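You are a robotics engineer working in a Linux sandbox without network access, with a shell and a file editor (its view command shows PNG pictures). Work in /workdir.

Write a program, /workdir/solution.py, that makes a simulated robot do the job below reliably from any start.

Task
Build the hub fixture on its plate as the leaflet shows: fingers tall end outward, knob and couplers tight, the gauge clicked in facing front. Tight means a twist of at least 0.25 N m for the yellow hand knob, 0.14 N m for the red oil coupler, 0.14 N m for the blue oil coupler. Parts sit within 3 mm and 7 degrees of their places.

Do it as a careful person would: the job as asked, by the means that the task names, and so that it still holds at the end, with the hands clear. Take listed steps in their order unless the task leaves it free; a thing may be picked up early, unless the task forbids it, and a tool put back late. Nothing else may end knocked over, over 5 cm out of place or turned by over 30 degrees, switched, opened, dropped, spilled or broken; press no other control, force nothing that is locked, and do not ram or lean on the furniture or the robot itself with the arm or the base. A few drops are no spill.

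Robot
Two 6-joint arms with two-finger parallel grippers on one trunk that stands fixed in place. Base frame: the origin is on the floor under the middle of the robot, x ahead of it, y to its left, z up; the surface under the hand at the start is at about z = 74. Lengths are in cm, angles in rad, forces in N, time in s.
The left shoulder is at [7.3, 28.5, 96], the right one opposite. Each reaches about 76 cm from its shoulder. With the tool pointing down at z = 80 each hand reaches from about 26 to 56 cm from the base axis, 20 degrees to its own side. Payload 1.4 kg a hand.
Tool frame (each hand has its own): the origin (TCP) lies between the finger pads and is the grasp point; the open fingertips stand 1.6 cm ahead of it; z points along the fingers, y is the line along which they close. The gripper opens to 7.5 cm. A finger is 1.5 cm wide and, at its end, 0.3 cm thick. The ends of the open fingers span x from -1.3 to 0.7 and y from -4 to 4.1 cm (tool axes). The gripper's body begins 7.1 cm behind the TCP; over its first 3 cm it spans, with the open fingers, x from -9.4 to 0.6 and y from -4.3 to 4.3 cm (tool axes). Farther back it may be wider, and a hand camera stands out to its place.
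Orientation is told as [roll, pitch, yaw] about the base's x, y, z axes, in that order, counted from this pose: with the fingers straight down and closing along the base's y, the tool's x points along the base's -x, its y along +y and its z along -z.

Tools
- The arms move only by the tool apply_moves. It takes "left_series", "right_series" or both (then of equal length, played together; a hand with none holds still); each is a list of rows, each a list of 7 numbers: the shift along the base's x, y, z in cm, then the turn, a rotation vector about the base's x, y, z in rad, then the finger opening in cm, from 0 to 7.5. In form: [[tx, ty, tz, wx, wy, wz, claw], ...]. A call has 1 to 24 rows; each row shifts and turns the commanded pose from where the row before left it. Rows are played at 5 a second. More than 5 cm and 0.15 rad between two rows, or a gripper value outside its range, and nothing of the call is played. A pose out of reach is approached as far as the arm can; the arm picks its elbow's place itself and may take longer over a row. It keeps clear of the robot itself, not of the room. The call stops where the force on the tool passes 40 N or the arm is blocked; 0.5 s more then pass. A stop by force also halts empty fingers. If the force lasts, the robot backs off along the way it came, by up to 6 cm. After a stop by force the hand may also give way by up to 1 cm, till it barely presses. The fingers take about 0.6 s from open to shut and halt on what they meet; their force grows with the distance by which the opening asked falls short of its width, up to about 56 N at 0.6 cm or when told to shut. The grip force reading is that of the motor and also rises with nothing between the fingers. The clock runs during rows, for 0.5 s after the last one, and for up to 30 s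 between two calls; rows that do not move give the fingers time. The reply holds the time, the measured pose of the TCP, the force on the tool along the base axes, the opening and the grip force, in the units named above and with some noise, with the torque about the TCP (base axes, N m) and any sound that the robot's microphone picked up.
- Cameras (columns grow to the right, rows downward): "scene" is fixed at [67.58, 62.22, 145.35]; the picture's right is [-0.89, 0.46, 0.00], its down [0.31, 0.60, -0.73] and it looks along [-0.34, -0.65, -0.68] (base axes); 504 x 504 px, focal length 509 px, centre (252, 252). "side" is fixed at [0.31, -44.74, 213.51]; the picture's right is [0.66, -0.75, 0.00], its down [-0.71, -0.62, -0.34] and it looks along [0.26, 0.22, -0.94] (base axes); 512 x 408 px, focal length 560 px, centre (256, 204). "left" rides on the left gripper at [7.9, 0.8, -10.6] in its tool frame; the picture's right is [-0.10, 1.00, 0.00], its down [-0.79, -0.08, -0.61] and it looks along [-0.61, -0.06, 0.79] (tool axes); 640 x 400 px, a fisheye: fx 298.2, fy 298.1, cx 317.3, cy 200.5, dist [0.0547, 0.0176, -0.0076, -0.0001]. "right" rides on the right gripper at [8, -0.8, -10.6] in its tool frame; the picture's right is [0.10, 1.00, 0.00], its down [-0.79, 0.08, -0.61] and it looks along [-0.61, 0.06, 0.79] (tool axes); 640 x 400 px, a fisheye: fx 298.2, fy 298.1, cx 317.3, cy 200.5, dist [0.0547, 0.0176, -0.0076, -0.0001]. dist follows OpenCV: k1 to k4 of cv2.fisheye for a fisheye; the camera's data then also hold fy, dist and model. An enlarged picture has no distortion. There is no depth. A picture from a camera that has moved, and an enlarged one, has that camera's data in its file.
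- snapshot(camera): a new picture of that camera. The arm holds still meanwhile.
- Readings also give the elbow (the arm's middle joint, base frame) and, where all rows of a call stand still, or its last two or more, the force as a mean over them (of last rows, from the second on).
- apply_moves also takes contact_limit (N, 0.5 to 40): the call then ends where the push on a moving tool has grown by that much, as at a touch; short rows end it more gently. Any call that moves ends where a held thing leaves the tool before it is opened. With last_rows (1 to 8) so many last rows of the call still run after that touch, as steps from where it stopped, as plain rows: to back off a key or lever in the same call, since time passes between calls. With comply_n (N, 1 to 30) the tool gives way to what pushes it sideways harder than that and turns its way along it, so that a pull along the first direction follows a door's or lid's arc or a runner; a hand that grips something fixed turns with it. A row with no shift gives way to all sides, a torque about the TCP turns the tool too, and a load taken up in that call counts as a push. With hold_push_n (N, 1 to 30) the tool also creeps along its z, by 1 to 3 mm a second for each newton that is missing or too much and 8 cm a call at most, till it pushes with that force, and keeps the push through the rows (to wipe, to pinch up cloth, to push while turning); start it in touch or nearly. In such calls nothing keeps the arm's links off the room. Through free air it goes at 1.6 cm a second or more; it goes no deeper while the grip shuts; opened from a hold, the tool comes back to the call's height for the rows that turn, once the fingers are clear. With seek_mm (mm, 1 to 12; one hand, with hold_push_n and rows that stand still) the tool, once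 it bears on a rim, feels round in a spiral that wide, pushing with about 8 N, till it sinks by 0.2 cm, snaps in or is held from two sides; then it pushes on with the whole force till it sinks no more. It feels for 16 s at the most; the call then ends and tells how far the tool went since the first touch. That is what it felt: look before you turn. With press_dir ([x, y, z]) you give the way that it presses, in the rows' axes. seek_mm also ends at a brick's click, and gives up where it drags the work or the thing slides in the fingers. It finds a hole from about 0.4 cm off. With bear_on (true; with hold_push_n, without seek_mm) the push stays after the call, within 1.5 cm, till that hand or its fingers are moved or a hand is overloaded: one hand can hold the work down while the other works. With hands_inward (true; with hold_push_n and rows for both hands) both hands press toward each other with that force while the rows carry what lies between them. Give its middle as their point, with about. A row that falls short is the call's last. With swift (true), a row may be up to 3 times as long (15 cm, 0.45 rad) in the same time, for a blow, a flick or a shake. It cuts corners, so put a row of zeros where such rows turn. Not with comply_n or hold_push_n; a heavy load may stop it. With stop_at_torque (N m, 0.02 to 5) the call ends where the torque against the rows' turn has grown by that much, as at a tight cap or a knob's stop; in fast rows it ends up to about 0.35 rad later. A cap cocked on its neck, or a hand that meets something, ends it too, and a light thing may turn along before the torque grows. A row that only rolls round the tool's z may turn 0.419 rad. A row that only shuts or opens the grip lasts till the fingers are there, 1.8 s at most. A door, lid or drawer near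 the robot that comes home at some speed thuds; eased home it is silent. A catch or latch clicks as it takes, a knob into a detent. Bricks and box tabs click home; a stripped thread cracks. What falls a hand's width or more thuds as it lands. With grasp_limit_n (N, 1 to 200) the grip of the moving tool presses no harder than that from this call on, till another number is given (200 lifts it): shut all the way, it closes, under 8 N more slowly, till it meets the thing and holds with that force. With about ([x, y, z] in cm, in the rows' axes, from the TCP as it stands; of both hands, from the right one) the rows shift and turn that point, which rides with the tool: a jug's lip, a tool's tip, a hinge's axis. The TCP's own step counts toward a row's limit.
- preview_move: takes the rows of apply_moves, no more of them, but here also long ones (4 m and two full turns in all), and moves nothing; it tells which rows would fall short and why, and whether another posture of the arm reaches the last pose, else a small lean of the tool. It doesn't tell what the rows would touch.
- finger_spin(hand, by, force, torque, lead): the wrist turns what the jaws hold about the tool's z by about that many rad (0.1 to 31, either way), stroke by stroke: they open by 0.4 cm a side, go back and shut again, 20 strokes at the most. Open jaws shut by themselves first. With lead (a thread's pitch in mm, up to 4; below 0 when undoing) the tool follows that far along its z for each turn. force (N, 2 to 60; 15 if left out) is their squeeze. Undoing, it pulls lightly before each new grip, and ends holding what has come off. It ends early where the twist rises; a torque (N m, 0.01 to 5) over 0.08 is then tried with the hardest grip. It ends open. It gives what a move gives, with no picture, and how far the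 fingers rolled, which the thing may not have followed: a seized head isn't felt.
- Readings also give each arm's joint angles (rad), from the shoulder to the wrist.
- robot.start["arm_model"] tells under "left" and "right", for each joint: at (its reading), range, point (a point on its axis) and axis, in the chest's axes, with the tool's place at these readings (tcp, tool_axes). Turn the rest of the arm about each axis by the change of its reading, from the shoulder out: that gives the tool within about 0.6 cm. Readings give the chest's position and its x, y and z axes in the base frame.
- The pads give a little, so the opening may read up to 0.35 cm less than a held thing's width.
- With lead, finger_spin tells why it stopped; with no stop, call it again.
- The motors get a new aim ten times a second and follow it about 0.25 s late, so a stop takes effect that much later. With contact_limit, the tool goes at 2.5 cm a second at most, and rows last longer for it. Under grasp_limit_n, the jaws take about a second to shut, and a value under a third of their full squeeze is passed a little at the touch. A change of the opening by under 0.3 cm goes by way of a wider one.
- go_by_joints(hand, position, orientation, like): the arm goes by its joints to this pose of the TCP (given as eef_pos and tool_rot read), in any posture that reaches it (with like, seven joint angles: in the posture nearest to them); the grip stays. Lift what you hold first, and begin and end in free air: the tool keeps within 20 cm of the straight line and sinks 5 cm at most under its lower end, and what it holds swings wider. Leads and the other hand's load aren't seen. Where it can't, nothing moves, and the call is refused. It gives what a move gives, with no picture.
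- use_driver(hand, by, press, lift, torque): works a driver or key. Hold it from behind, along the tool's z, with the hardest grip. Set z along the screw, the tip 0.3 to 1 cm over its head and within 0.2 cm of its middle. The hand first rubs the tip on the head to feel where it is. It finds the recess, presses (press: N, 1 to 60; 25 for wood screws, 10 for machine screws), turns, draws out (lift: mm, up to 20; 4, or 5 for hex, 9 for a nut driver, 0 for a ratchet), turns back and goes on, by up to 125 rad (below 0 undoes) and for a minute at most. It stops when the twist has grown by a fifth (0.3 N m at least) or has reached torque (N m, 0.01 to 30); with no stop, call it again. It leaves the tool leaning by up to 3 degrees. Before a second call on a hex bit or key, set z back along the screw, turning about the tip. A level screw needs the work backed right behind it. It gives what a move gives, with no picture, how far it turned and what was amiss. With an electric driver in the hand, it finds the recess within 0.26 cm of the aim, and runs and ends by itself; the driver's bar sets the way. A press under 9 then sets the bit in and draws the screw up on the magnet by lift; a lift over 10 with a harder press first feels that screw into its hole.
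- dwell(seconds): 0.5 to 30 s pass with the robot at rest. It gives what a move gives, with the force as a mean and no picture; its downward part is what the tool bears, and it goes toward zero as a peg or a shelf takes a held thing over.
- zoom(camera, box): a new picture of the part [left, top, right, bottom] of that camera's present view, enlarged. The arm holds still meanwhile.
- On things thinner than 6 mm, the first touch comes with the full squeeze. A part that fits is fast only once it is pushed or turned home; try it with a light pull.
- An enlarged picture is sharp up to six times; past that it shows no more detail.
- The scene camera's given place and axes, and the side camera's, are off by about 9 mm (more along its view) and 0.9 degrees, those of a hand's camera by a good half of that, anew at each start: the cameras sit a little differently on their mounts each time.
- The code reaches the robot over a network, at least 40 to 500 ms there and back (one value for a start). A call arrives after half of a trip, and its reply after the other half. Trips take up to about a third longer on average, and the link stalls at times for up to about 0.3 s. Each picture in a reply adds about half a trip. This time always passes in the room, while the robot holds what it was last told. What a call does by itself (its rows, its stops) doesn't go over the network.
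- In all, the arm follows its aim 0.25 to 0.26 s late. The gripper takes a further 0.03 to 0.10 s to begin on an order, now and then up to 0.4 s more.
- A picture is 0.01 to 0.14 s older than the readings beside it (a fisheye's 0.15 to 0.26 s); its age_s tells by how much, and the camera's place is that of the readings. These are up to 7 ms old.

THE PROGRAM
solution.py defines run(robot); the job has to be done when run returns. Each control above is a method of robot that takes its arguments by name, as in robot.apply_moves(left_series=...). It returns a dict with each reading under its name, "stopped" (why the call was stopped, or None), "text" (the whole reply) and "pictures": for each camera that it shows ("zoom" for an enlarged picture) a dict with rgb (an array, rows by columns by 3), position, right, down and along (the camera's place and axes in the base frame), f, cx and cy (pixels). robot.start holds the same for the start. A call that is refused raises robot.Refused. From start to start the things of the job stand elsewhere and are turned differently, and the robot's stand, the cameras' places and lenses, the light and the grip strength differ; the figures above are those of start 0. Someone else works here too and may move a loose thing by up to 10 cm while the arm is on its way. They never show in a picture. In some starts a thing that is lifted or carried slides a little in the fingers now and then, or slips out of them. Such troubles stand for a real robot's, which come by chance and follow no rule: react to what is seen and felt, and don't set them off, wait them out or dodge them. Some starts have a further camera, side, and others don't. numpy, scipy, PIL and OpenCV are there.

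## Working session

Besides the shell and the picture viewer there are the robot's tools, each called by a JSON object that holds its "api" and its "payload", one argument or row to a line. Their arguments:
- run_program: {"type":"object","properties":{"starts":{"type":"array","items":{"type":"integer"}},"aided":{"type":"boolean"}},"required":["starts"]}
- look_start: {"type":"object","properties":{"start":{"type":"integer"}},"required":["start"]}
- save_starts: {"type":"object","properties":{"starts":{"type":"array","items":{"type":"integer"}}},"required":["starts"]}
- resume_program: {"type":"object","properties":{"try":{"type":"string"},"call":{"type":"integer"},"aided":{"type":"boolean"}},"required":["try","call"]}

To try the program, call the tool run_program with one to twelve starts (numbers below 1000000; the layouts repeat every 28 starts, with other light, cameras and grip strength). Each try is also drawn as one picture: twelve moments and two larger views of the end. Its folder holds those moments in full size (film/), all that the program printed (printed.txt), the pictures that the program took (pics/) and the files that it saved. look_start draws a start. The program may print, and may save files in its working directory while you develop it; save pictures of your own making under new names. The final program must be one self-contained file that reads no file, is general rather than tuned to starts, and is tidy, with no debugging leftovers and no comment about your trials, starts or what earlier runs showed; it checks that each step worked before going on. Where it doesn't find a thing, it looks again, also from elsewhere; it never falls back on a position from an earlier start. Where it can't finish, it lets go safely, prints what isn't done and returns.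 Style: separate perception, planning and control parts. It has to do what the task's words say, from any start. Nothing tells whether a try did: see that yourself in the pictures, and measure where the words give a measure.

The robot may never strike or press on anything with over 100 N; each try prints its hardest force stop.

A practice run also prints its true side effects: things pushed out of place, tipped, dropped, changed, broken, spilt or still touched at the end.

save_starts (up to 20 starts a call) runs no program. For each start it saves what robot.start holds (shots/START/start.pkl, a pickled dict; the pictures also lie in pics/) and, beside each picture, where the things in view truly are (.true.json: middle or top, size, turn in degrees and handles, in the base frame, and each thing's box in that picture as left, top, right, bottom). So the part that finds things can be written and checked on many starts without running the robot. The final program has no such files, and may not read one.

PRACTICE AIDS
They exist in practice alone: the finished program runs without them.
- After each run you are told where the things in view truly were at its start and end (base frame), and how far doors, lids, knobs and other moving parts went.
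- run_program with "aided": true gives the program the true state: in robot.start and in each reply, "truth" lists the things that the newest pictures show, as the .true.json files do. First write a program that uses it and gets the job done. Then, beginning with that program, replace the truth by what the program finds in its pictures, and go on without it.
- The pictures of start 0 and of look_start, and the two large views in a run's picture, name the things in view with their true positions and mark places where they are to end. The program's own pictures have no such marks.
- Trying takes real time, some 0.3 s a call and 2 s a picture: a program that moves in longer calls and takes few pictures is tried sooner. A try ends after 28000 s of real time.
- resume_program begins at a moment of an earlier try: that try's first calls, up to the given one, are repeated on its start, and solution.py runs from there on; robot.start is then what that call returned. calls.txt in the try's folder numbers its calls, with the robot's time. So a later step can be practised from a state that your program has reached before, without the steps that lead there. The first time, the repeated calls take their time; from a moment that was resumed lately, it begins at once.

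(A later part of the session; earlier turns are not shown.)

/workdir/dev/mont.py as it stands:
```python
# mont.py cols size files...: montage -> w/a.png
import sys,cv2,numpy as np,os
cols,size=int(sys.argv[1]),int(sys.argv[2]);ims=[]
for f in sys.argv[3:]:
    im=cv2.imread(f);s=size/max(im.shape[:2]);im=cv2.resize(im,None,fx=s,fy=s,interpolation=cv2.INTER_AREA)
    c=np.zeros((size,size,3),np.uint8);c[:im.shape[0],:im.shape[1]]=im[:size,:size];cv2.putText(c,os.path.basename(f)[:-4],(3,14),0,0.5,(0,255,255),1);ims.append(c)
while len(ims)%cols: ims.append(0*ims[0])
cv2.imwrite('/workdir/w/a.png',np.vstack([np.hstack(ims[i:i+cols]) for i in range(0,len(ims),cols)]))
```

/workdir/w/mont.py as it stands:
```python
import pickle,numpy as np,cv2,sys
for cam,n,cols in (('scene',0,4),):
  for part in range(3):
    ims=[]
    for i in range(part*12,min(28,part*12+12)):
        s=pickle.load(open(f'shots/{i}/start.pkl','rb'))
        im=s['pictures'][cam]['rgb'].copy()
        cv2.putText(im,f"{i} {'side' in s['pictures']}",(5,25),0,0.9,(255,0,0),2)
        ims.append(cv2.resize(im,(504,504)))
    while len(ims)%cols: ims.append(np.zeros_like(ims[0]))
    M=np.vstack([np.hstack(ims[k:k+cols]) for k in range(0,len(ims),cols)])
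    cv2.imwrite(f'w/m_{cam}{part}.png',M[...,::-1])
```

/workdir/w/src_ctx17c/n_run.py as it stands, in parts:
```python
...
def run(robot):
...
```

```bash
cd /workdir && cat src/f_finding.py; ls runs/r061_start205/n | tail -60
```

```text
# =============================================================================
# Perception: finding the plate and the parts
# =============================================================================

def table_hues(view, earlier):
    """The table's colour in this camera, if the picture shows enough of it."""
    hues = view.hues[:, ::3, ::3]
    teal = (hues[0] > 0.18) & (np.abs(hues[1]) < 0.3) & (hues[2] > 3.8)
    return np.median(hues[:, teal], axis=1) if teal.mean() > 0.2 else earlier


def find_plate(view):
    """Fit the plate where a grey patch of its size lies amid the table's colour; gives the best fit."""
    step, best = 0.5, Fit(None)
    grid = np.stack(np.meshgrid(np.arange(10, 90, step), np.arange(-60, 50, step), indexing="ij"), axis=-1)
    pixels = view.project(np.dstack([grid, np.full(grid.shape[:2], TABLE_Z + PLATE_THICKNESS)]))
    paint = np.where(view.cover([], 3), 0, view.paint("steel") - view.paint("table"))
    plan = view.sample(paint.astype(np.float32), pixels) * view.inside(pixels)
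    inner, outer = (cv2.boxFilter(plan, -1, (round(width / step), round(depth / step)), normalize=False)
                    for depth, width in ((17, 26), (24, 33)))
    scores = 2 * inner - outer
    middle = grid[np.unravel_index(scores.argmax(), scores.shape)]
    for yaw in (0, -0.1, 0.1):
        guess = upright(*middle, TABLE_Z + PLATE_THICKNESS, yaw) @ pose((0, 4, 0))
        fit = fit_shape(view, PLATE, slide_shape(view, PLATE, guess, 2.5)[0], [2, 2, 2, 0.06, 0.06, 0.1],
                        (16, 12, 8, 4, 3))
        best = max(best, fit, key=lambda fit: fit.support)
    return best


def measure_mount(view, tool):
    """Learn from the gripper's fingers in the picture how the camera sits on the hand."""
    view.screens, linkage = [], view.linkage
    fit = fit_shape(view, finger_outline(view.gap), tool, [0.6] * 3 + [0.008] * 3, (40, 24, 16, 8, 4, 3))
    note(view, "mount", [(finger_outline(view.gap), fit.frame)], fit.support)  #D
    if fit.support > 0.6:
        mount = inverse(fit.frame) @ view.frame
        slopes = np.stack([twist_of(mount @ twist(-step) @ inverse(mount)) for step in 1e-4 * np.eye(6)], 1) / 1e-4
        linkage.mount_seen = twist_of(inverse(linkage.told_mount) @ mount)
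        linkage.mount_information = 0.3 * slopes.T @ fit.information @ slopes


def stiffness_in(frame, spreads):
    """A prior for a twist in this frame, from spreads along and about the axes that the frame is given in."""
    axes = np.kron(np.eye(2), frame[:3, :3])
    return axes.T @ np.diag(np.array(spreads) ** -2.0) @ axes


def level_stiffness(frame, shift, height, lean, yaw):
    return stiffness_in(frame, [shift, shift, height, lean, lean, yaw])


def reaches_for(view, point, distance):
    """How far in pixels to look for edges, round by round, when a shape may be off by the distance."""
    return [reach for reach in (48, 24, 12, 6) if reach < distance * view.scale_at(point)] + [4, 3]


def shown_share(view, kind, frame, others):
    """How much of a part's upper half neither the hand nor the other things hide."""
    points = carry(inverse(view.frame) @ frame, kind.skin[kind.skin[:, 2] >= kind.middle[2]])
    return np.mean(view.inside(view.pixels(points)) & ~view.screened(points, others, 0.0))


def fit_held(view, kind, held, ray, others=()):
    """Fit a part between the pads.

    It may sit farther along the ray on which it was seen, have slid down, or have swung about the line of closing.
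    """
    tool, best, most = view.linkage.tool(view.joints), None, -np.inf
    stiffness = stiffness_in(held, [1, 1, 1, 0.006, 0.025, 0.01])
    doubts = np.vstack([0.06 * np.eye(3), 0.1 * (tool @ held)[2, :3], 0.35 * ray @ held[:3, :3]])
    stiffness[:3, :3] = np.linalg.inv(doubts.T @ doubts)
    starts = [(0, deep) for deep in (0, 0.35, -0.35, 0.7)] + [(slide, 0) for slide in (0.2, -0.2, 0.4, -0.4, 0.65, 0.9)]
    for swing in (0, -0.15, 0.15, -0.3, 0.3, -0.5, 0.5, -0.7, 0.7):
        for slide, deep in starts:
            prior = shifted(tool @ turned(held, about_y(swing), TIP), -slide * UP)
            fit = fit_shape(view, kind.shape, shifted(prior, deep * tool[:3, :3] @ ray), stiffness,
                            others=others, prior=prior)
            worth = fit.support - 0.12 * abs(slide) - 0.1 * abs(deep) - 0.15 * bool(swing)
            if worth > most:
                best, most = fit, worth
        if most > 0.6:
            break
    return fit_rolled(view, best, stiffness, others) if kind is GAUGE else best


def fit_rolled(view, fit, stiffness, others):
    """This fit of the gauge, or a better one in which its round case has rolled between the pads."""
    rolls = [turned(pose(), about_x(sign * degrees * DEG), DIAL)
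             for degrees in (2, 4, 6, 8, 11, 14) for sign in (1, -1)]
    rolled = max((fit_shape(view, GAUGE.shape, fit.frame @ roll, stiffness, (6, 4, 3), others) for roll in rolls),
                 key=lambda each: each.support)
    return rolled if rolled.support > fit.support + 0.025 else fit


def fit_resting(view, kind, frame, level, others):
    """Fit a part that is near this pose and rests on a level, which settles how far it is from the camera."""
    ray = unit(frame[:3, 3] - view.frame[:3, 3])
    prior = shifted(frame, (level - carry(frame, kind.skin)[:, 2].min()) * ray / min(ray[2], -0.2))
    fits = [fit_shape(view, kind.shape, shifted(prior, shift * unit(ray * (1, 1, 0))),
                      level_stiffness(prior, 0.3, 0.02, 0.01, 0.015), (6, 4, 3), others, prior)
            for shift in (0, -0.25, 0.25, -0.5, 0.5)]
    return max(fits, key=lambda fit: fit.support - 0.1 * np.linalg.norm((fit.frame - prior)[:3, 3]))


def fit_cocked(view, kind, seat, others):
    """Fit a part that has not sunk squarely into its seat."""
    best = Fit(seat)
    for about, degrees in itertools.product((about_y, about_x), (8, -8, 16, -16, 24, -24)):
        guess = seat @ pose(0.5 * UP, about(degrees * DEG)) @ pose(-0.5 * UP)
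        guess = shifted(guess, (seat[2, 3] - carry(guess, kind.skin)[:, 2].min()) * UP)
        fit = fit_shape(view, kind.shape, guess, level_stiffness(guess, 0.12, 0.2, 0.05, 0.03),
                        reaches_for(view, seat[:3, 3], 0.45), others)
        best = max(best, fit, key=lambda fit: fit.support * (fit.count > 20))
    return best


def lookalikes(scene, colour, skip=()):
    """The known things that may show this colour."""
    vivid = colour in ("yellow", "red", "blue", "pink")
    return [(thing.shape, thing.frame) for thing in scene.things(skip)
            if not vivid or thing is scene.fixed.get("leaflet")
            or thing.kind and colour in (thing.kind.colour, {GAUGE: "yellow", FINGER: "pink"}.get(thing.kind))]


def unexplained(view, scene, colour, skip=()):
    """The paint of a colour, undecided where the hand or a known thing that may have this colour is."""
    margin = round(max(3, 0.35 * view.scale_at(view.on_level(view.centre, TABLE_Z))))
    return np.where(view.cover(lookalikes(scene, colour, skip), margin), np.float32(0.5), view.paint(colour))


Match = collections.namedtuple("Match", "score support kind frame seen")
NO_MATCH = Match(0.0, 0.0, None, None, None)
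SURE = 0.56


def by_score(match):
    return match.score


def credible(match):
    """Whether a match will do for a part that is expected there."""
    return match.score > SURE - 0.06 or match.support > 0.6


def judge(view, kind, fit, paint):
    """How well a fitted part suits a picture, from 0 to 1: by its edges and its colour, and by its edges alone."""
    shown = min(1.0, fit.count / (0.3 * len(kind.shape.points)))
    (inside, around), decided = (filling(view, image, kind.coloured(fit.frame))[:, 0]
                                 for image in (paint, (paint != 0.5).astype(np.float32)))
    return shown * (fit.support + inside - around) / (1 + max(0.2, decided.mean())), shown * fit.support


def match_part(view, scene, kind, guesses, radius, paint, skip=(), give=0.08):
    """The best fit of the best few of the guessed resting poses.

    The camera is never quite as high as it is read, so the part may be seen over or under its rest by about give.
    """
    others = scene.screens(view, guesses[0][:3, 3], skip, kind.radius + radius)
    slid = sorted((slide_shape(view, kind.shape, guess, radius, others, True, paint, kind.coloured(guess))
                   for guess in guesses), key=lambda entry: -entry[1])
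    best, reaches = NO_MATCH, reaches_for(view, guesses[0][:3, 3], 0.45)
    for guess, _ in slid[:4]:
        spin = 0.001 if kind.period == ROUND and abs(guess[2, 2]) > 0.99 else 0.15
        fit = fit_shape(view, kind.shape, guess, level_stiffness(guess, 0.3 + give, give, 0.003, spin), reaches, others)
        rest = shifted(fit.frame, (guess - fit.frame)[2, 3] * UP)
        best = max(best, Match(*judge(view, kind, fit, paint), kind, rest, fit.frame), key=by_score)
    spin = turn_by_holes(view, best.seen) if best.kind is BODY else None
    return best if spin is None else best._replace(frame=best.frame @ spin, seen=best.seen @ spin)


def rematch(view, scene, part):
    """Match a known part near where it was."""
    paint = unexplained(view, scene, part.kind.colour, [part])
    return match_part(view, scene, part.kind, [part.frame], 1.3, paint, [part], 0.25)


def match_anew(view, scene, part, match):
    """This match of a known part, or a clearly better one that finds it turned or fallen."""
    if match.score > 0.78:
        return match
    other = identify(view, scene, view.project(part.middle), [part.kind], [part])
    log("  other", match.score, other.score, lean_of(other.frame) / DEG if other.kind else 0)  #D
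    return other if other.score > match.score + (0.02 if rests_alike(other, part) else 0.08) else match


def match_tumbled(views, scene, kind, guess, skip=()):
    """Find a part that may lie or lean in any way near a guessed pose, in views from different sides."""
    point = carry(guess, kind.middle)
    sights = [(view, unexplained(view, scene, kind.colour, skip), scene.screens(view, point, skip, kind.radius + 2))
              for view in views]

    def slid(frame, step, steps):
        shifts, middle = step * ball(steps, 3), carry(frame, kind.middle)
        scores = sum(suits(view, *seen_edges(view, kind.shape, inverse(view.frame) @ frame)[1:3],
                           view.project(middle + shifts) - view.project(middle),
                           max(1, round(0.35 * step * view.scale_at(point))), paint, kind.coloured(frame))
                     for view, paint, _ in sights)
        return scores.max(), shifted(frame, shifts[scores.argmax()])

    def ranked(frames, step, steps):
        entries = sorted((slid(frame, step, steps) for frame in frames), key=lambda entry: -entry[0])
        return [frame for _, frame in entries]

    def nudged(frame):
        middle = carry(frame, kind.middle)
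        for axis in np.eye(3):
            frame = ranked([turned(frame, turn(sign * 9 * DEG * axis), middle) for sign in (0, 1, -1)], 0.17, 1)[0]
        return frame

    def fitted(frame):
        for swing, off in ((0.15, 0.7), (0.08, 0.4), (0.005, 0.4)):
            fits = [fit_shape(view, kind.shape, frame, [0.25] * 3 + [swing] * 3, reaches_for(view, point, off), others)
                    for view, _, others in sights]
            frame = agreed(frame, fits)
        marks = [judge(view, kind, fit, paint) for fit, (view, paint, _) in zip(fits, sights)]
        marks = np.average(marks, axis=0, weights=[fit.count + 1 for fit in fits])
        return Match(*marks, kind, kind.squared(frame), frame)

    rests = [shifted(rest, -carry(rest, kind.middle)) for rest in (*kind.rests(True), *kind.rests(False))]
    frames = ranked([shifted(attitude, point) for attitude in (*kind.attitudes(), *rests)], 0.4, 4)
    frames = ranked(map(nudged, frames[:20 + len(frames) // 10]), 0.1, 1)
    best = max(map(fitted, [guess] + frames[:12]), key=by_score)
    rest = kind.settled(best.frame, scene.level_at(views[0], views[0].project(carry(best.frame, kind.middle))))
    settled = rest[2, :3] @ best.frame[2, :3] > 0.99 and abs(((rest - best.frame) @ np.r_[kind.middle, 1])[2]) < 0.5
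    return best._replace(frame=rest) if settled else best


def rests_alike(match, part):
    return match.kind is not None and match.frame[2, :3] @ part.frame[2, :3] > 0.95


def hole_at(view, frame, hole):
    """How much darker a spot of the body's top is than what is round it, and the radius of the dark patch."""
    radii, angles = np.arange(0.025, 0.9, 0.05), np.arange(24) * 15 * DEG
    rings = np.dstack([hole + radii[:, None, None] * np.c_[np.cos(angles), np.sin(angles)],
                       np.full((18, 24), DISC_HEIGHT)])
    points, eye = carry(inverse(view.frame) @ frame, rings), carry(inverse(frame), view.frame[:3, 3])
    pixels = view.pixels(points)
    if (not view.inside(pixels).all() or view.screened(points[-1]).any()
            or BODY.shape.hides(eye, rings[-1] + 0.15 * UP, 0.1).any()):
        return None
    reds = view.sample(view.tone, pixels)[..., 0]
    around, core = np.median(reds[-2:]), np.median(reds[4:8])
    return around - core, 0.4 + 0.05 * (reds[8:15] < (around + core) / 2).mean(axis=1).sum()


def turn_by_holes(view, frame):
    """The body's pockets look alike after each eighth of a turn; its wide dowel holes and its pin holes tell which."""
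    def evidence(candidate):
        holes = zip((1, 1, -1, -1), (hole_at(view, candidate, hole) for hole in DOWEL_HOLES + PIN_HOLES))
        return sum(0.3 + sign * (hole[1] - 0.54) if hole[0] > 0.12 else -0.3 for sign, hole in holes if hole)

    spins = [upright(0, 0, 0, eighths * POCKET_TURN) for eighths in (0, 1, -1, 2)]
    log("holes", [round(float(evidence(frame @ spin)), 3) for spin in spins])  #D
    return max(spins, key=lambda spin: evidence(frame @ spin) + 0.04 * (spin is spins[0]))


def rests_at(view, scene, pixel, kind, standing):
    """The resting poses of a kind whose middle shows at the pixel."""
    if standing and kind.name in RACK_SEATS:
        seats = [scene.rack_seat(kind.name), *scene.open_seats(kind)]
        return [seat for seat in seats
                if np.linalg.norm(view.on_level(pixel, carry(seat, kind.middle)[2]) - carry(seat, kind.middle)) < 2.5]
    level = scene.level_at(view, pixel)
    return [shifted(rest, (*view.on_level(pixel, level + carry(rest, kind.middle)[2])[:2], level))
            for rest in kind.rests(standing) if kind is not BODY or abs(yaw_of(rest)) < POCKET_TURN]


def seeds(view, scene, colour, free, reach):
    """The innermost pixel and the area in cm2 of each patch of a colour in the free part of the picture."""
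    paint = (view.paint(colour) > 0.7) & free
    _, labels, stats, _ = cv2.connectedComponentsWithStats(paint.astype(np.uint8))
    depth = cv2.distanceTransform(np.pad(paint, 1).astype(np.uint8), cv2.DIST_L2, 3)[1:-1, 1:-1]
    for index in np.flatnonzero(stats[1:, cv2.CC_STAT_AREA] >= 12) + 1:
        left, top, width, height, area = stats[index]
        window = np.s_[top:top + height, left:left + width]
        inner = np.where(labels[window] == index, depth[window], 0)
        rows, columns = np.nonzero(inner >= 0.8 * inner.max())
        pixel = np.array([left + columns[len(rows) // 2], top + rows[len(rows) // 2]], float)
        point = view.on_level(pixel, TABLE_Z + 2)
        if (inner.max() > 1.5 and view.inside(pixel, 6) and scene.on_table(point, 0.3)
                and np.linalg.norm(point - view.frame[:3, 3]) < reach):
            yield pixel, area / view.scale_at(point) ** 2


def identify(view, scene, pixel, kinds, skip=(), radius=0.0):
    """The kind and the resting pose that explain best what is at this pixel, or within a radius (cm) of it."""
    best = NO_MATCH
    for standing, kind in itertools.product((True, False), kinds):
        rests = rests_at(view, scene, pixel, kind, standing) if standing or best.score < 0.78 else []
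        if rests:
            paint = unexplained(view, scene, kind.colour, skip)
            match = match_part(view, scene, kind, rests, max(radius, 0.6 * kind.radius + 1.0), paint, skip)
            if match.kind is BODY and match.score < 0.78:
                rests = rests_at(view, scene, view.project(carry(match.frame, kind.middle)), kind, standing)
                match = max(match, match_part(view, scene, kind, rests, 2.5, paint, skip), key=by_score)
            best = max(best, match._replace(score=match.score - 0.05 * (not standing)), key=by_score)
    return best


def strange_patches(view, scene, kinds, reach):
    """Patches within reach of the camera that nothing known explains, each with the kinds that it may be of."""
    for colour in ("yellow", "red", "blue", "mauve", "black", "steel"):
        telltale = "pink" if colour == "mauve" else colour
        if any(kind.colour == colour for kind in kinds):
            free = ~view.cover(lookalikes(scene, telltale), 4)
            for pixel, area in sorted(seeds(view, scene, telltale, free, reach), key=lambda seed: -seed[1]):
                if not view.cover(lookalikes(scene, telltale), 3)[int(pixel[1]), int(pixel[0])]:
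                    yield pixel, [kind for kind in kinds if kind.colour == colour
                                  and 0.25 * kind.radius ** 2 < area < 5 * kind.radius * max(kind.radius, kind.height)]


def find_leaflet(views, scene):
    """The leaflet's pose, from where behind the plate no view shows bare table."""
    step = 0.5
    grid = np.stack(np.meshgrid(np.arange(0, 50, step), np.arange(-60, 60, step), indexing="ij"), axis=-1)
    points = carry(scene.plate, np.dstack([grid, np.full(grid.shape[:2], -PLATE_THICKNESS)]))
    bare = np.zeros(grid.shape[:2], np.float32)
    for view in views:
        pixels = view.project(points)
        near = view.inside(pixels) & (np.linalg.norm(points - view.frame[:3, 3], axis=2) < 60)
        bare += near * view.sample(view.paint("table"), pixels)
        view.forget()
    bare, best = np.minimum(bare / 2, 1), (-np.inf, None)
    rim = np.array([(0, y, -1, 0) for y in range(-20, 21)]
                   + [(x, 20.5 * sign, 0, sign) for x in range(1, 14) for sign in (1, -1)])
    spots = grid[16:60, 60:180].reshape(-1, 2)
    for yaw in np.arange(-24, 25, 2) * DEG:
        inner, outer = ((spots[:, None] + (rim[:, :2] + side * rim[:, 2:]) @ about_z(yaw)[:2, :2].T - grid[0, 0]) / step
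                        for side in (-0.8, 0.8))
        scores = (View.sample(bare, outer[..., ::-1]) - View.sample(bare, inner[..., ::-1])).mean(axis=1)
        best = max(best, (scores.max(), upright(*spots[scores.argmax()], -PLATE_THICKNESS, yaw)),
                   key=lambda entry: entry[0])
    log("leaflet", best[0], best[1][:2, 3], yaw_of(best[1]) / DEG)  #D
    return scene.plate @ best[1] if best[0] > 0.4 else None


018.pkl
018_plate.jpg
019.pkl
019_plate.jpg
020.pkl
020_scan.jpg
021.pkl
021_scan.jpg
022.pkl
022_scan.jpg
023.pkl
023_scan.jpg
024.pkl
024_scan.jpg
025.pkl
025_scan.jpg
026.pkl
026_scan.jpg
027.pkl
027_scan.jpg
028.pkl
028_scan.jpg
029.pkl
029_scan.jpg
030.pkl
030_scan.jpg
031.pkl
031_scan.jpg
032.pkl
032_scan.jpg
033.pkl
033_scan.jpg
034.pkl
034_scan.jpg
035.pkl
035_scan.jpg
036.pkl
036_scan.jpg
037.pkl
037_examine.jpg
038.pkl
038_examine.jpg
039.pkl
039_examine.jpg
040.pkl
040_scan.jpg
041.pkl
041_scan.jpg
042.pkl
042_scan.jpg
043.pkl
043_scan.jpg
044.pkl
044_scan.jpg
045.pkl
045_scan.jpg
046.pkl
046_scan.jpg
047.pkl
047_scan.jpg
```

```bash
cd /workdir && cat src/l_handling.py | grep -v '#D'
```

```text
class Load:
    """A part in a hand.

    Known in the tool frame are its pose as last seen (held) and as it was taken, and the ray on which it was found.
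    Known in the room are where it came from, and its place in the fixture as planned (goal) and as last seen (seat).
    """

    def __init__(self, part, hold, held, ray):
        self.part, self.kind, self.arm, self.planned = part, part.kind, hold.arm, hold.grip
        self.width, self.held, self.taken, self.ray = part.kind.widths[hold.grip.across], held, held, ray
        self.source, self.goal, self.seat = hold.frame, None, None

    @property
    def grip(self):
        return self.planned._replace(tool=inverse(self.held))

    @property
    def frame(self):
        return self.arm.tool @ self.held

    def tool_for(self, frame, height=0.0):
        return shifted(frame, height * UP) @ inverse(self.held)

    @property
    def offset(self):
        return (self.frame - self.seat)[:3, 3]

    @property
    def height(self):
        return self.offset[2]

    @property
    def gripped(self):
        return -0.45 < self.arm.gap - self.width < 0.2


class Handler(Workshop):
    """Taking parts up and putting them down."""

    def __init__(self, robot):
        super().__init__(robot)
        self.load, self.last_seen, self.dragged = None, None, []

    def forget(self, part):
        self.last_seen = part.middle
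        self.scene.parts.remove(part)

    def adopt(self, part, match):
        """Take over how a loose part has been found to rest; one that is gone is forgotten."""
        if not credible(match):
            self.forget(part)
            raise Trouble(f"the {part.kind.name} is not where it was")
        part.move(match.frame)
        part.confirmed = True

    def reconsider(self, arm, part):
        self.adopt(part, self.examine(arm, part.kind, part.frame, [part]))

    def confirm(self, arm, part):
        """Settle from close above where a loose part is, and from the sides too if it does not rest as it did."""
        self.go_above(arm, part.middle, [part])
        view = arm.look(part.middle, max(12, 3.6 * part.kind.radius))
        match = match_anew(view, self.scene, part, rematch(view, self.scene, part))
        if match.score > 0.2 and not (credible(match) and rests_alike(match, part)):
            match = self.examine(arm, part.kind, match.frame if credible(match) else part.frame, [part])
        self.adopt(part, match)

    def refind(self, arm, part):
        """Look closely at a loose part and take over where it and its neighbours are now; gives its pose as seen."""
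        scene, kind = self.scene, part.kind
        view = arm.look(part.middle, max(13, 2.8 * kind.radius))
        match = rematch(view, scene, part)
        match = match if part.confirmed else match_anew(view, scene, part, match)
        if not (credible(match) and rests_alike(match, part)):
            hidden = shown_share(view, kind, part.frame, scene.screens(view, part.middle, [part])) < 0.6
            return part.frame if part.confirmed and (hidden or match.score > 0.3) else None
        part.move(match.frame)
        for other in scene.parts:
            if (other is not part and not other.fitted and view.inside(view.project(other.middle), 20)
                    and np.linalg.norm(other.middle - part.middle) < 4 + kind.radius):
                beside = rematch(view, scene, other)
                other.move(beside.frame if beside.score > SURE + 0.1 else other.frame)
        return match.seen

    def take(self, hold):
        """Grip a part. Gives False, with the hand still empty, if the part's place calls for a new plan."""
        arm, site, tool = hold.arm, hold.site, hold.frame @ hold.grip.tool
        part, kind, squared, way = site.part, site.kind, inverse(site.frame) @ hold.frame, site.way(tool)
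        arm.opening = hold.opening
        self.travel(arm, arm.linkage.joints(shifted(tool, site.rise * way)))
        seen = self.refind(arm, part)
        tool = part.frame @ squared @ hold.grip.tool
        shift, swing = np.linalg.norm(twist_of(inverse(site.frame) @ part.frame).reshape(2, 3), axis=1)
        if seen is None or shift > 1.3 and not part.confirmed:
            part.blocked += [tool] if part.confirmed else []
            self.confirm(arm, part)
            return False
        part.confirmed = False
        if (shift > 1.3 or swing > 0.15 or arm.linkage.margin(arm.linkage.joints(tool)) < 0.02
                or site.room(arm.linkage, tool, hold.opening) < -site.leeway - 0.05):
            return False
        tool = seen @ squared @ hold.grip.tool
        ray = unit(carry(seen, kind.middle) - arm.linkage.camera(arm.joints)[:3, 3])
        self.reach_round(arm, part, tool, way)
        arm.grip(0, kind.force)
        held = inverse(arm.tool) @ seen @ squared
        held[1, 3] = inverse(hold.grip.tool)[1, 3]
        load = Load(part, hold, held, ray @ arm.tool[:3, :3])
        if not load.gripped:
            arm.grip(hold.opening, kind.force)
            part.blocked.append(tool)
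            raise Trouble(f"the {kind.name} is not between the pads")
        self.load, arm.point, arm.lift = load, carry(held, kind.middle), kind.weight
        return True

    def lift_off(self, site):
        """Raise the load from the site where it was gripped."""
        arm = self.load.arm
        way = site.way(arm.tool)
        raised = shifted(arm.tool, site.rise * way)
        arm.glide(shifted(arm.tool, 1.5 * way), raised, step=1.5)
        if (raised - arm.tool)[2, 3] > 0.5 * site.rise:
            raise Trouble(f"the {site.kind.name} does not come free")
        self.sight_load()

    @staticmethod
    def reach_round(arm, part, tool, way):
        """Lower the open fingers round a part; well below its top, they may stop short on what it rests on."""
        depth = part.high[2] - carry(tool, PAD)[:, 2].min()
        clear = max(1.0, depth + 0.5)
        arm.glide(shifted(tool, clear * way))
        arm.descend(tool, clear, step=0.6, way=way)
        for tries_left in (3, 2, 1, 0):
            miss = carry(arm.tool, TIP) - carry(tool, TIP)
            if not (tries_left and 0.2 < np.abs(miss).max() < 1.0) or tries_left < 3 and miss[2] > 0.4:
                break
            arm.follow([arm.linkage.joints(tool)])
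        if np.linalg.norm(miss[:2]) > 0.38 or not -0.35 < miss[2] < np.clip(depth - 0.4, 0.45, 0.85):
            part.blocked.append(tool)
            raise Trouble(f"the fingers do not get round the {part.kind.name}")

    def draw_out(self, part):
        """Press on a part with the shut fingertips and draw it toward open ground; gives whether there is a way to."""
        drag = plan_drag(self.arms, self.scene, part, self.dragged)
        if not drag:
            return False
        arm = drag.arm
        self.dragged += [part.middle, part.middle + drag.way]
        self.travel(arm, arm.linkage.joints(shifted(drag.tool, HOVER * UP)))
        arm.grip(0, 15)
        try:
            arm.descend(drag.tool, 1.5, -0.2, free=False)
            arm.point, arm.lift = TIP, -2.0
            arm.glide(*(shifted(drag.tool, share * drag.way - 0.2 * UP) for share in (0, 1)), step=0.4, free=False)
        finally:
            arm.lift = 0.0
            part.move(shifted(part.frame, 0.75 * drag.way))
            arm.rise(HOVER)
            arm.grip(OPEN / 2)
        self.reconsider(arm, part)
        return True

    def sight_load(self, view=None):
        """See how the load sits in the hand."""
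        load = self.load
        view = view or load.arm.look(carry(load.frame, load.kind.middle), max(8, 2.8 * load.kind.radius))
        tool = view.linkage.tool(view.joints)
        fit = fit_held(view, load.kind, load.taken, load.ray, self.scene.screens(view, carry(tool, TIP), [load.part]))
        unscreened = len(seen_edges(view, load.kind.shape, inverse(view.frame) @ fit.frame)[0])
        in_sight = fit.count >= max(25, 0.55 * unscreened)
        if in_sight and fit.support > 0.45:
            load.held = inverse(tool) @ fit.frame
            if np.linalg.norm((load.held - load.taken)[:3, 3]) > 0.15:
                load.taken = load.held
        load.part.move(tool @ load.held)
        if not load.gripped or in_sight and fit.support < 0.3:
            raise Trouble(f"the {load.kind.name} is not in the hand as it should be")

    def bring(self, frame, height):
        """Carry the load to this height above a pose."""
        load, linkage = self.load, self.load.arm.linkage
        if (min(linkage.margin(linkage.joints(load.tool_for(frame, rise))) for rise in (0, height)) < 0
                or posture_room(self.scene, linkage, linkage.joints(load.tool_for(frame)), load.width,
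                                skip=[load.part], enough=0) < -0.3):
            raise Trouble(f"the {load.kind.name} cannot be put there as it is held")
        self.travel(load.arm, linkage.joints(load.tool_for(frame, height + 1.2)),
                    carry(load.held, load.kind.skin), [load.part])
        load.arm.descend(load.tool_for(frame, height), 1.2)
        load.part.move(load.frame)

    def release(self, opening, rise):
        """Stop pushing, let go and rise clear."""
        load, arm = self.load, self.load.arm
        arm.lift = 0.0
        arm.follow([arm.joints], free=False)
        load.part.move(load.frame)
        arm.grip(opening, load.kind.force)
        self.load = None
        arm.rise(rise)

    def set_down(self, hold):
        """Let the load settle on the table from this pose."""
        load, frame = self.load, hold.frame
        self.bring(frame, 1.5)
        self.sight_load()
        load.arm.descend(load.tool_for(frame), 1.5, -0.5, free=False)
        self.release(hold.opening, HOVER)
        load.part.move(load.kind.settled(load.part.frame, TABLE_Z))
        load.part.landings.append(load.part.middle)
        if load.part.failed or not (stands(load.source) and lean_of(frame) < 3 * DEG):
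            self.reconsider(load.arm, load.part)

    def put_aside(self):
        """Put the load on a free spot of the table, as upright as can be."""
        load, best = self.load, None
        for site in landings(self.scene, load.part, load.arm, load.grip.across):
            best = site.hold(load.arm, load.grip, best.cost if best else np.inf) or best
        if not best:
            raise Trouble(f"there is no place to put the {load.kind.name} down")
        self.set_down(best)

    def abandon(self):
        """Give up a load that is gone or hangs in an unknown way: let go of what is left low over the table."""
        load, arm = self.load, self.load.arm
        self.load, arm.lift = None, 0.0
        load.part.move(load.frame)
        self.forget(load.part)
        holding = arm.gap > EMPTY and not arm.opening
        try:
            for spot in handy_spots(self.scene, load.part, [arm], arm.tool[:3, 3], 1) if holding else ():
                heading = math.atan2(*(spot - arm.linkage.shoulder)[1::-1])
                low = pad_on(spot + 0.6 * load.kind.height * UP, heading, 15 * DEG)
                self.last_seen = spot
                self.travel(arm, arm.linkage.joints(shifted(low, HOVER * UP)))
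                arm.glide(low, step=1.0, free=False)
        finally:
            arm.grip(min(OPEN, load.width + 1.0))

    def pull_free(self):
        """Raise the load clear of the fixture; gives whether it comes along. One that is held fast is let go."""
        load, arm = self.load, self.load.arm
        arm.lift = load.kind.weight
        arm.grip(0, load.kind.force)
        with contextlib.suppress(Stopped):
            if arm.gap < EMPTY or arm.rise(self.clearance(load)) and self.scene.spitted(load.frame) < 1.5:
                return load.gripped
        arm.follow([arm.joints], free=False)
        arm.grip(min(OPEN, load.width + 1.0))
        return False

    def recover(self):
        """After trouble: get the hand clear, put down what it still holds, and look for what has gone astray."""
        try:
            if self.load and self.pull_free():
                self.sight_load()
                self.put_aside()
        except Trouble as trouble:
            print(trouble)
        if self.load:
            self.abandon()
        if self.busy:
            self.busy.rise(max(2.0, TABLE_Z + 14 - self.busy.tool[2, 3]))
        near, self.last_seen = self.last_seen, None
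        if near is not None:
            self.search(near)

    def clearance(self, load):
        """How far the load must rise to come free of the fixture."""
        return max(2.5, self.scene.spitted(load.frame))
```

```bash
cd /workdir && python dev/mont.py 5 330 runs/061_start205/pics/080_right.png runs/061_start205/pics/084_right.png runs/r061_start205/n/0{28,29,30,31,32,33,34,35,36,37,38,39,40}_*.jpg; python - <<'E'
import json
d=json.load(open('/workdir/shots/205/pics/000_side.true.json'))
for t in d['things']: print(str(t)[:200])
E
```

```text
{'name': 'steel dowel', 'centre': [47.7, -6.3, 75.4], 'size': [1.2, 1.2, 2.8], 'yaw': -54.0, 'tilt': 0, 'foot_top_z': [74.0, 76.8]}
{'name': 'brass stop pin', 'centre': [37.0, -22.0, 75.8], 'size': [1.4, 1.4, 3.7], 'yaw': 107.0, 'tilt': 0, 'foot_top_z': [74.0, 77.6]}
{'name': 'steel dowel', 'centre': [48.4, -23.6, 75.4], 'size': [1.2, 1.2, 2.8], 'yaw': 32.0, 'tilt': 0, 'foot_top_z': [74.0, 76.8], 'box': [226, 261, 231, 272]}
{'name': 'brass stop pin', 'centre': [59.3, -45.5, 75.8], 'size': [1.4, 1.4, 3.7], 'yaw': 142.0, 'tilt': 0, 'foot_top_z': [74.0, 77.6], 'box': [314, 308, 321, 322]}
{'name': 'grey fixture body', 'centre': [62.5, 8.1, 75.6], 'size': [13.6, 13.6, 3.2], 'yaw': -72.0, 'tilt': 0, 'foot_top_z': [74.0, 77.2], 'box': [201, 159, 249, 194]}
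{'name': 'rest finger', 'centre': [54.7, -29.2, 75.7], 'size': [3.1, 1.2, 3.4], 'yaw': 13.0, 'tilt': 0, 'foot_top_z': [74.0, 77.4], 'box': [256, 263, 270, 282]}
{'name': 'rest finger', 'centre': [64.3, -29.5, 75.7], 'size': [3.1, 1.2, 3.4], 'yaw': -35.0, 'tilt': 0, 'foot_top_z': [74.0, 77.4], 'box': [292, 253, 306, 266]}
{'name': 'rest finger', 'centre': [55.5, -33.2, 75.7], 'size': [3.1, 1.2, 3.4], 'yaw': 13.0, 'tilt': 0, 'foot_top_z': [74.0, 77.4], 'box': [267, 274, 281, 292]}
{'name': 'rest finger', 'centre': [54.9, -48.7, 75.7], 'size': [3.1, 1.2, 3.4], 'yaw': 3.0, 'tilt': 0, 'foot_top_z': [74.0, 77.4], 'box': [299, 325, 316, 344]}
{'name': 'rest finger', 'centre': [55.3, -37.8, 75.7], 'size': [3.1, 1.2, 3.4], 'yaw': 9.0, 'tilt': 0, 'foot_top_z': [74.0, 77.4], 'box': [277, 288, 291, 307]}
{'name': 'rest finger', 'centre': [65.3, -33.1, 75.7], 'size': [3.1, 1.2, 3.4], 'yaw': 5.0, 'tilt': 0, 'foot_top_z': [74.0, 77.4], 'box': [304, 259, 318, 277]}
{'name': 'rest finger', 'centre': [49.1, -34.1, 75.7], 'size': [3.1, 1.2, 3.4], 'yaw': -31.0, 'tilt': 0, 'foot_top_z': [74.0, 77.4], 'box': [244, 289, 258, 303]}
{'name': 'rest finger', 'centre': [67.3, -50.8, 75.7], 'size': [3.1, 1.2, 3.4], 'yaw': -12.0, 'tilt': 0, 'foot_top_z': [74.0, 77.4], 'box': [353, 311, 370, 328]}
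{'name': 'red spring', 'centre': [41.7, -24.4, 75.1], 'size': [1.7, 1.7, 2.2], 'yaw': 69.0, 'tilt': 0, 'foot_top_z': [74.0, 76.2], 'box': [200, 274, 208, 286]}
{'name': 'slotted collet', 'centre': [60.2, 35.3, 75.7], 'size': [4.6, 4.6, 3.4], 'yaw': -137.0, 'tilt': 0, 'foot_top_z': [74.0, 77.4], 'box': [173, 118, 189, 134]}
{'name': 'black spreader cone', 'centre': [43.2, 11.4, 75.2], 'size': [3.8, 3.8, 2.4], 'yaw': -162.0, 'tilt': 0, 'foot_top_z': [74.0, 76.4]}
```

View /workdir/w/a.png

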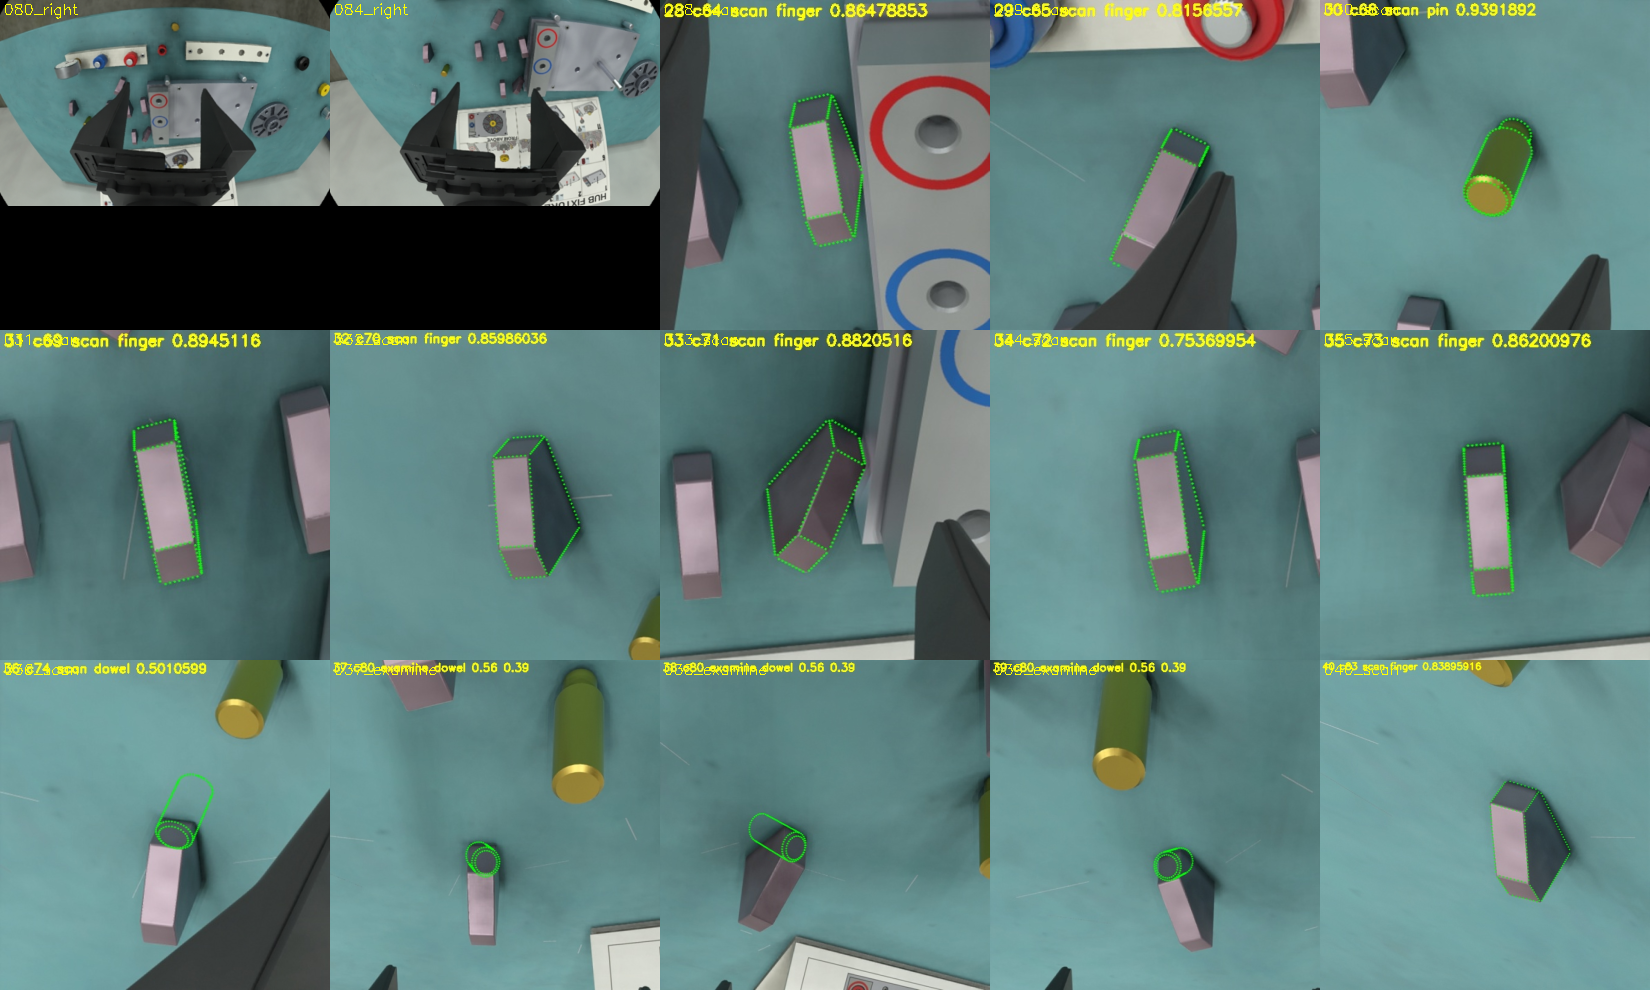

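```bash
cd /workdir && grep -n "class Trouble" -B3 -A32 src/i_arm.py; grep -n "Refused" src/*.py; grep -n "self.scan(\|\.scan(\|inspect(" src/*.py dev/hooks.py; grep -n "acos\|asin\|math.sqrt\|math.log" src/*.py | grep -v '#D' | cut -c1-170
```

```text
8-FRICTION_LAG = np.array([0.005, 0.013, 0.007, 0.006, 0.006, 0.005])
9-
10-
11:class Trouble(Exception):
12-    """A step that cannot be done as planned; its gravity tells how much it speaks against trying again."""
13-
14-    gravity = 0
15-
16-
17-class Stopped(Trouble):
18-    """The robot has cut a call short."""
19-
20-
21-class Misfit(Trouble):
22-    """A part that is well in hand does not go into its seat."""
23-
24-    gravity = 1
25-
26-
27-class Hopeless(Trouble):
28-    """A step for which no way is known at all."""
29-
30-    gravity = 2
31-
32-
33-def told_tool(reply, side):
34-    rotation = Rotation.from_euler("xyz", reply[side + "_tool_rot"]).as_matrix() @ TOOL_DOWN
35-    return pose(reply[side + "_eef_pos"], rotation)
36-
37-
38-class Arm:
39-    """Moves an arm along joint paths, leading each joint by the lag that its friction causes."""
40-
41-    def __init__(self, robot, side):
42-        self.robot, self.side = robot, side
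43-        self.lens = View(robot.start["pictures"][side])
src/n_run.py:125:        except (Trouble, robot.Refused) as trouble:
src/k_job.py:111:        self.inspect(arm, doubtful)
src/k_job.py:123:            self.inspect(arm, [match for match in sorted(matches, key=by_score)[-4:] if match.score > 0.3])
src/k_job.py:128:    def inspect(self, arm, matches):
src/k_job.py:165:                    self.scan(arm)
src/a_geometry.py:68:    return math.acos(np.clip(frame[2, 2], -1, 1))
src/a_geometry.py:225:                angle = math.atan2(y, x) + sign * math.acos(min(1.0, max(-1.0, touch)))
src/b_models.py:174:    def basins(self):
src/b_models.py:176:        basins = []
src/b_models.py:183:                    basins.append((across, degrees, -back, forth))
src/b_models.py:184:        return basins
src/b_models.py:188:        for across, degrees, _, _ in self.basins:
src/b_models.py:209:        rest = max((self.tipped(*basin[:2]) for basin in self.basins), key=lambda rest: rest[2, :3] @ frame[2, :3])
src/c_linkage.py:40:        self.straightest = FOREARM_BEND + 0.42 * math.sqrt(np.linalg.norm(self.trim) if self.trim.any() else 2.4)
src/c_linkage.py:56:        pitch, roll = math.atan2(wrist[0, 2], wrist[2, 2]), math.asin(min(1, max(-1, -wrist[1, 2])))
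src/c_linkage.py:59:        fold = math.acos(min(1, max(-1, fold)))
src/h_grasps.py:54:            tool = pose(middle, about_z(yaw) @ about_x(math.asin(way[2]))) @ pad_on((shift, 0, depth), 0, tilt)
src/h_grasps.py:121:            tilt = math.acos(min(1.0, -tool[2, 2]))
src/h_grasps.py:242:        for _, degrees, back, forth in (basin for basin in kind.basins if basin[0] == across):
src/m_screwing.py:170:            angle, radius = 2.4 * attempt, 0.06 * math.sqrt(max(0, attempt - 1))
```

```bash
cd /workdir && python - <<'E'
import glob,os,subprocess
fs=[]
for s in range(194,205):
    p=sorted(glob.glob(f'runs/061_start{s}/pics/*.png'),key=lambda f:int(os.path.basename(f).split('_')[0]))
    fs.append(p[-1])
subprocess.run(['python','dev/mont.py','4','400',*fs])
E
ls runs/061_start196 runs/061_start196/film
```

```text
runs/061_start196:
calls.txt
film
film.png
pics
printed.txt
solution.py

runs/061_start196/film:
00_0s.png
01_61s.png
02_118s.png
03_208s.png
04_331s.png
05_513s.png
06_783s.png
07_973s.png
08_1202s.png
09_1480s.png
10_1826s.png
11_2139s.png
```

View /workdir/w/a.png

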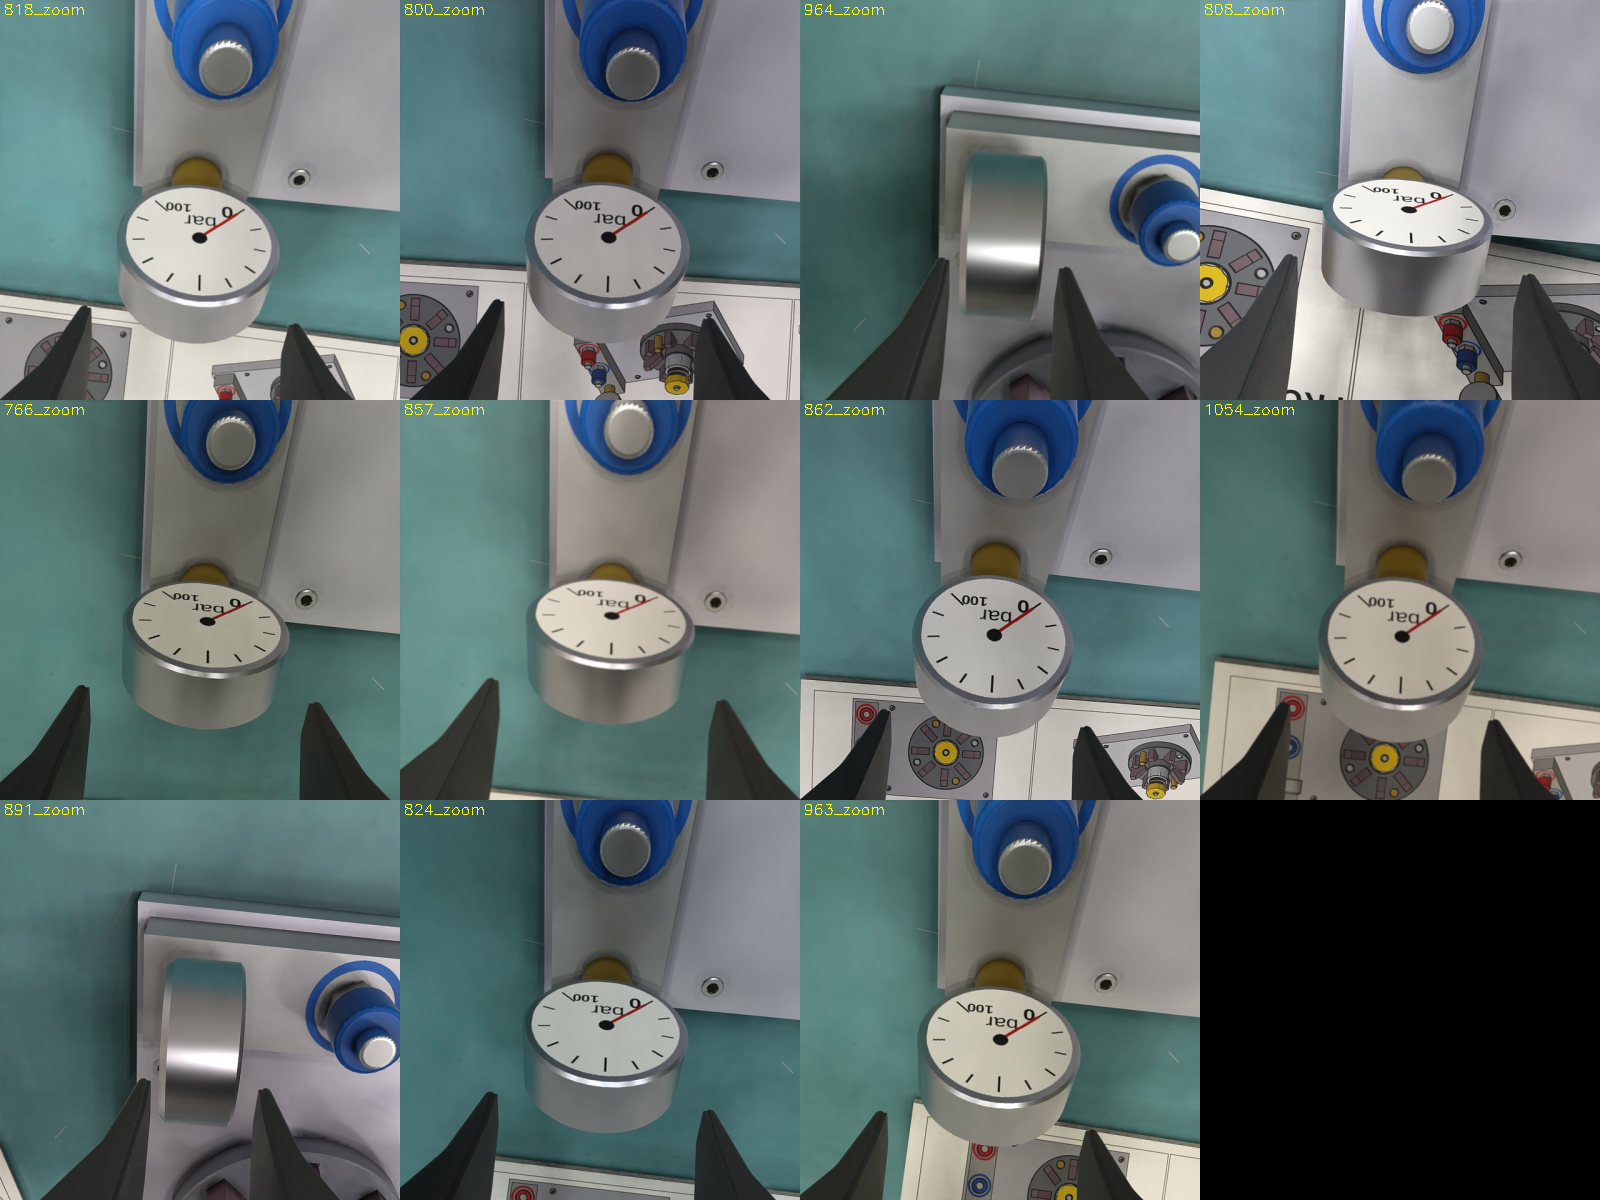

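```bash
cd /workdir && python - <<'E'
import glob,os,subprocess
fs=[]
for s in (196,202):
    p=sorted(glob.glob(f'runs/061_start{s}/pics/*.png'),key=lambda f:int(os.path.basename(f).split('_')[0]))
    fs+=p[-10:]
subprocess.run(['python','dev/mont.py','5','380',*fs])
E
cat runs/061_start196/printed.txt runs/061_start202/printed.txt
```

```text
spring: the spring is not between the pads
spring: the spring is not where it was
knob tightened to 0.58 N m
red coupler tightened to 0.40 N m
blue coupler tightened to 0.30 N m
gauge: the gauge does not go in
gauge: the gauge is not in the hand as it should be
the gauge is not in the hand as it should be
the fixture is built
knob tightened to 0.56 N m
red coupler tightened to 0.56 N m
blue coupler tightened to 0.44 N m
gauge: stopped in row 6 (right hand): the held thing left the tool; the commanded pose is now the measured one
gauge: the gauge does not go in
the fixture is built
```

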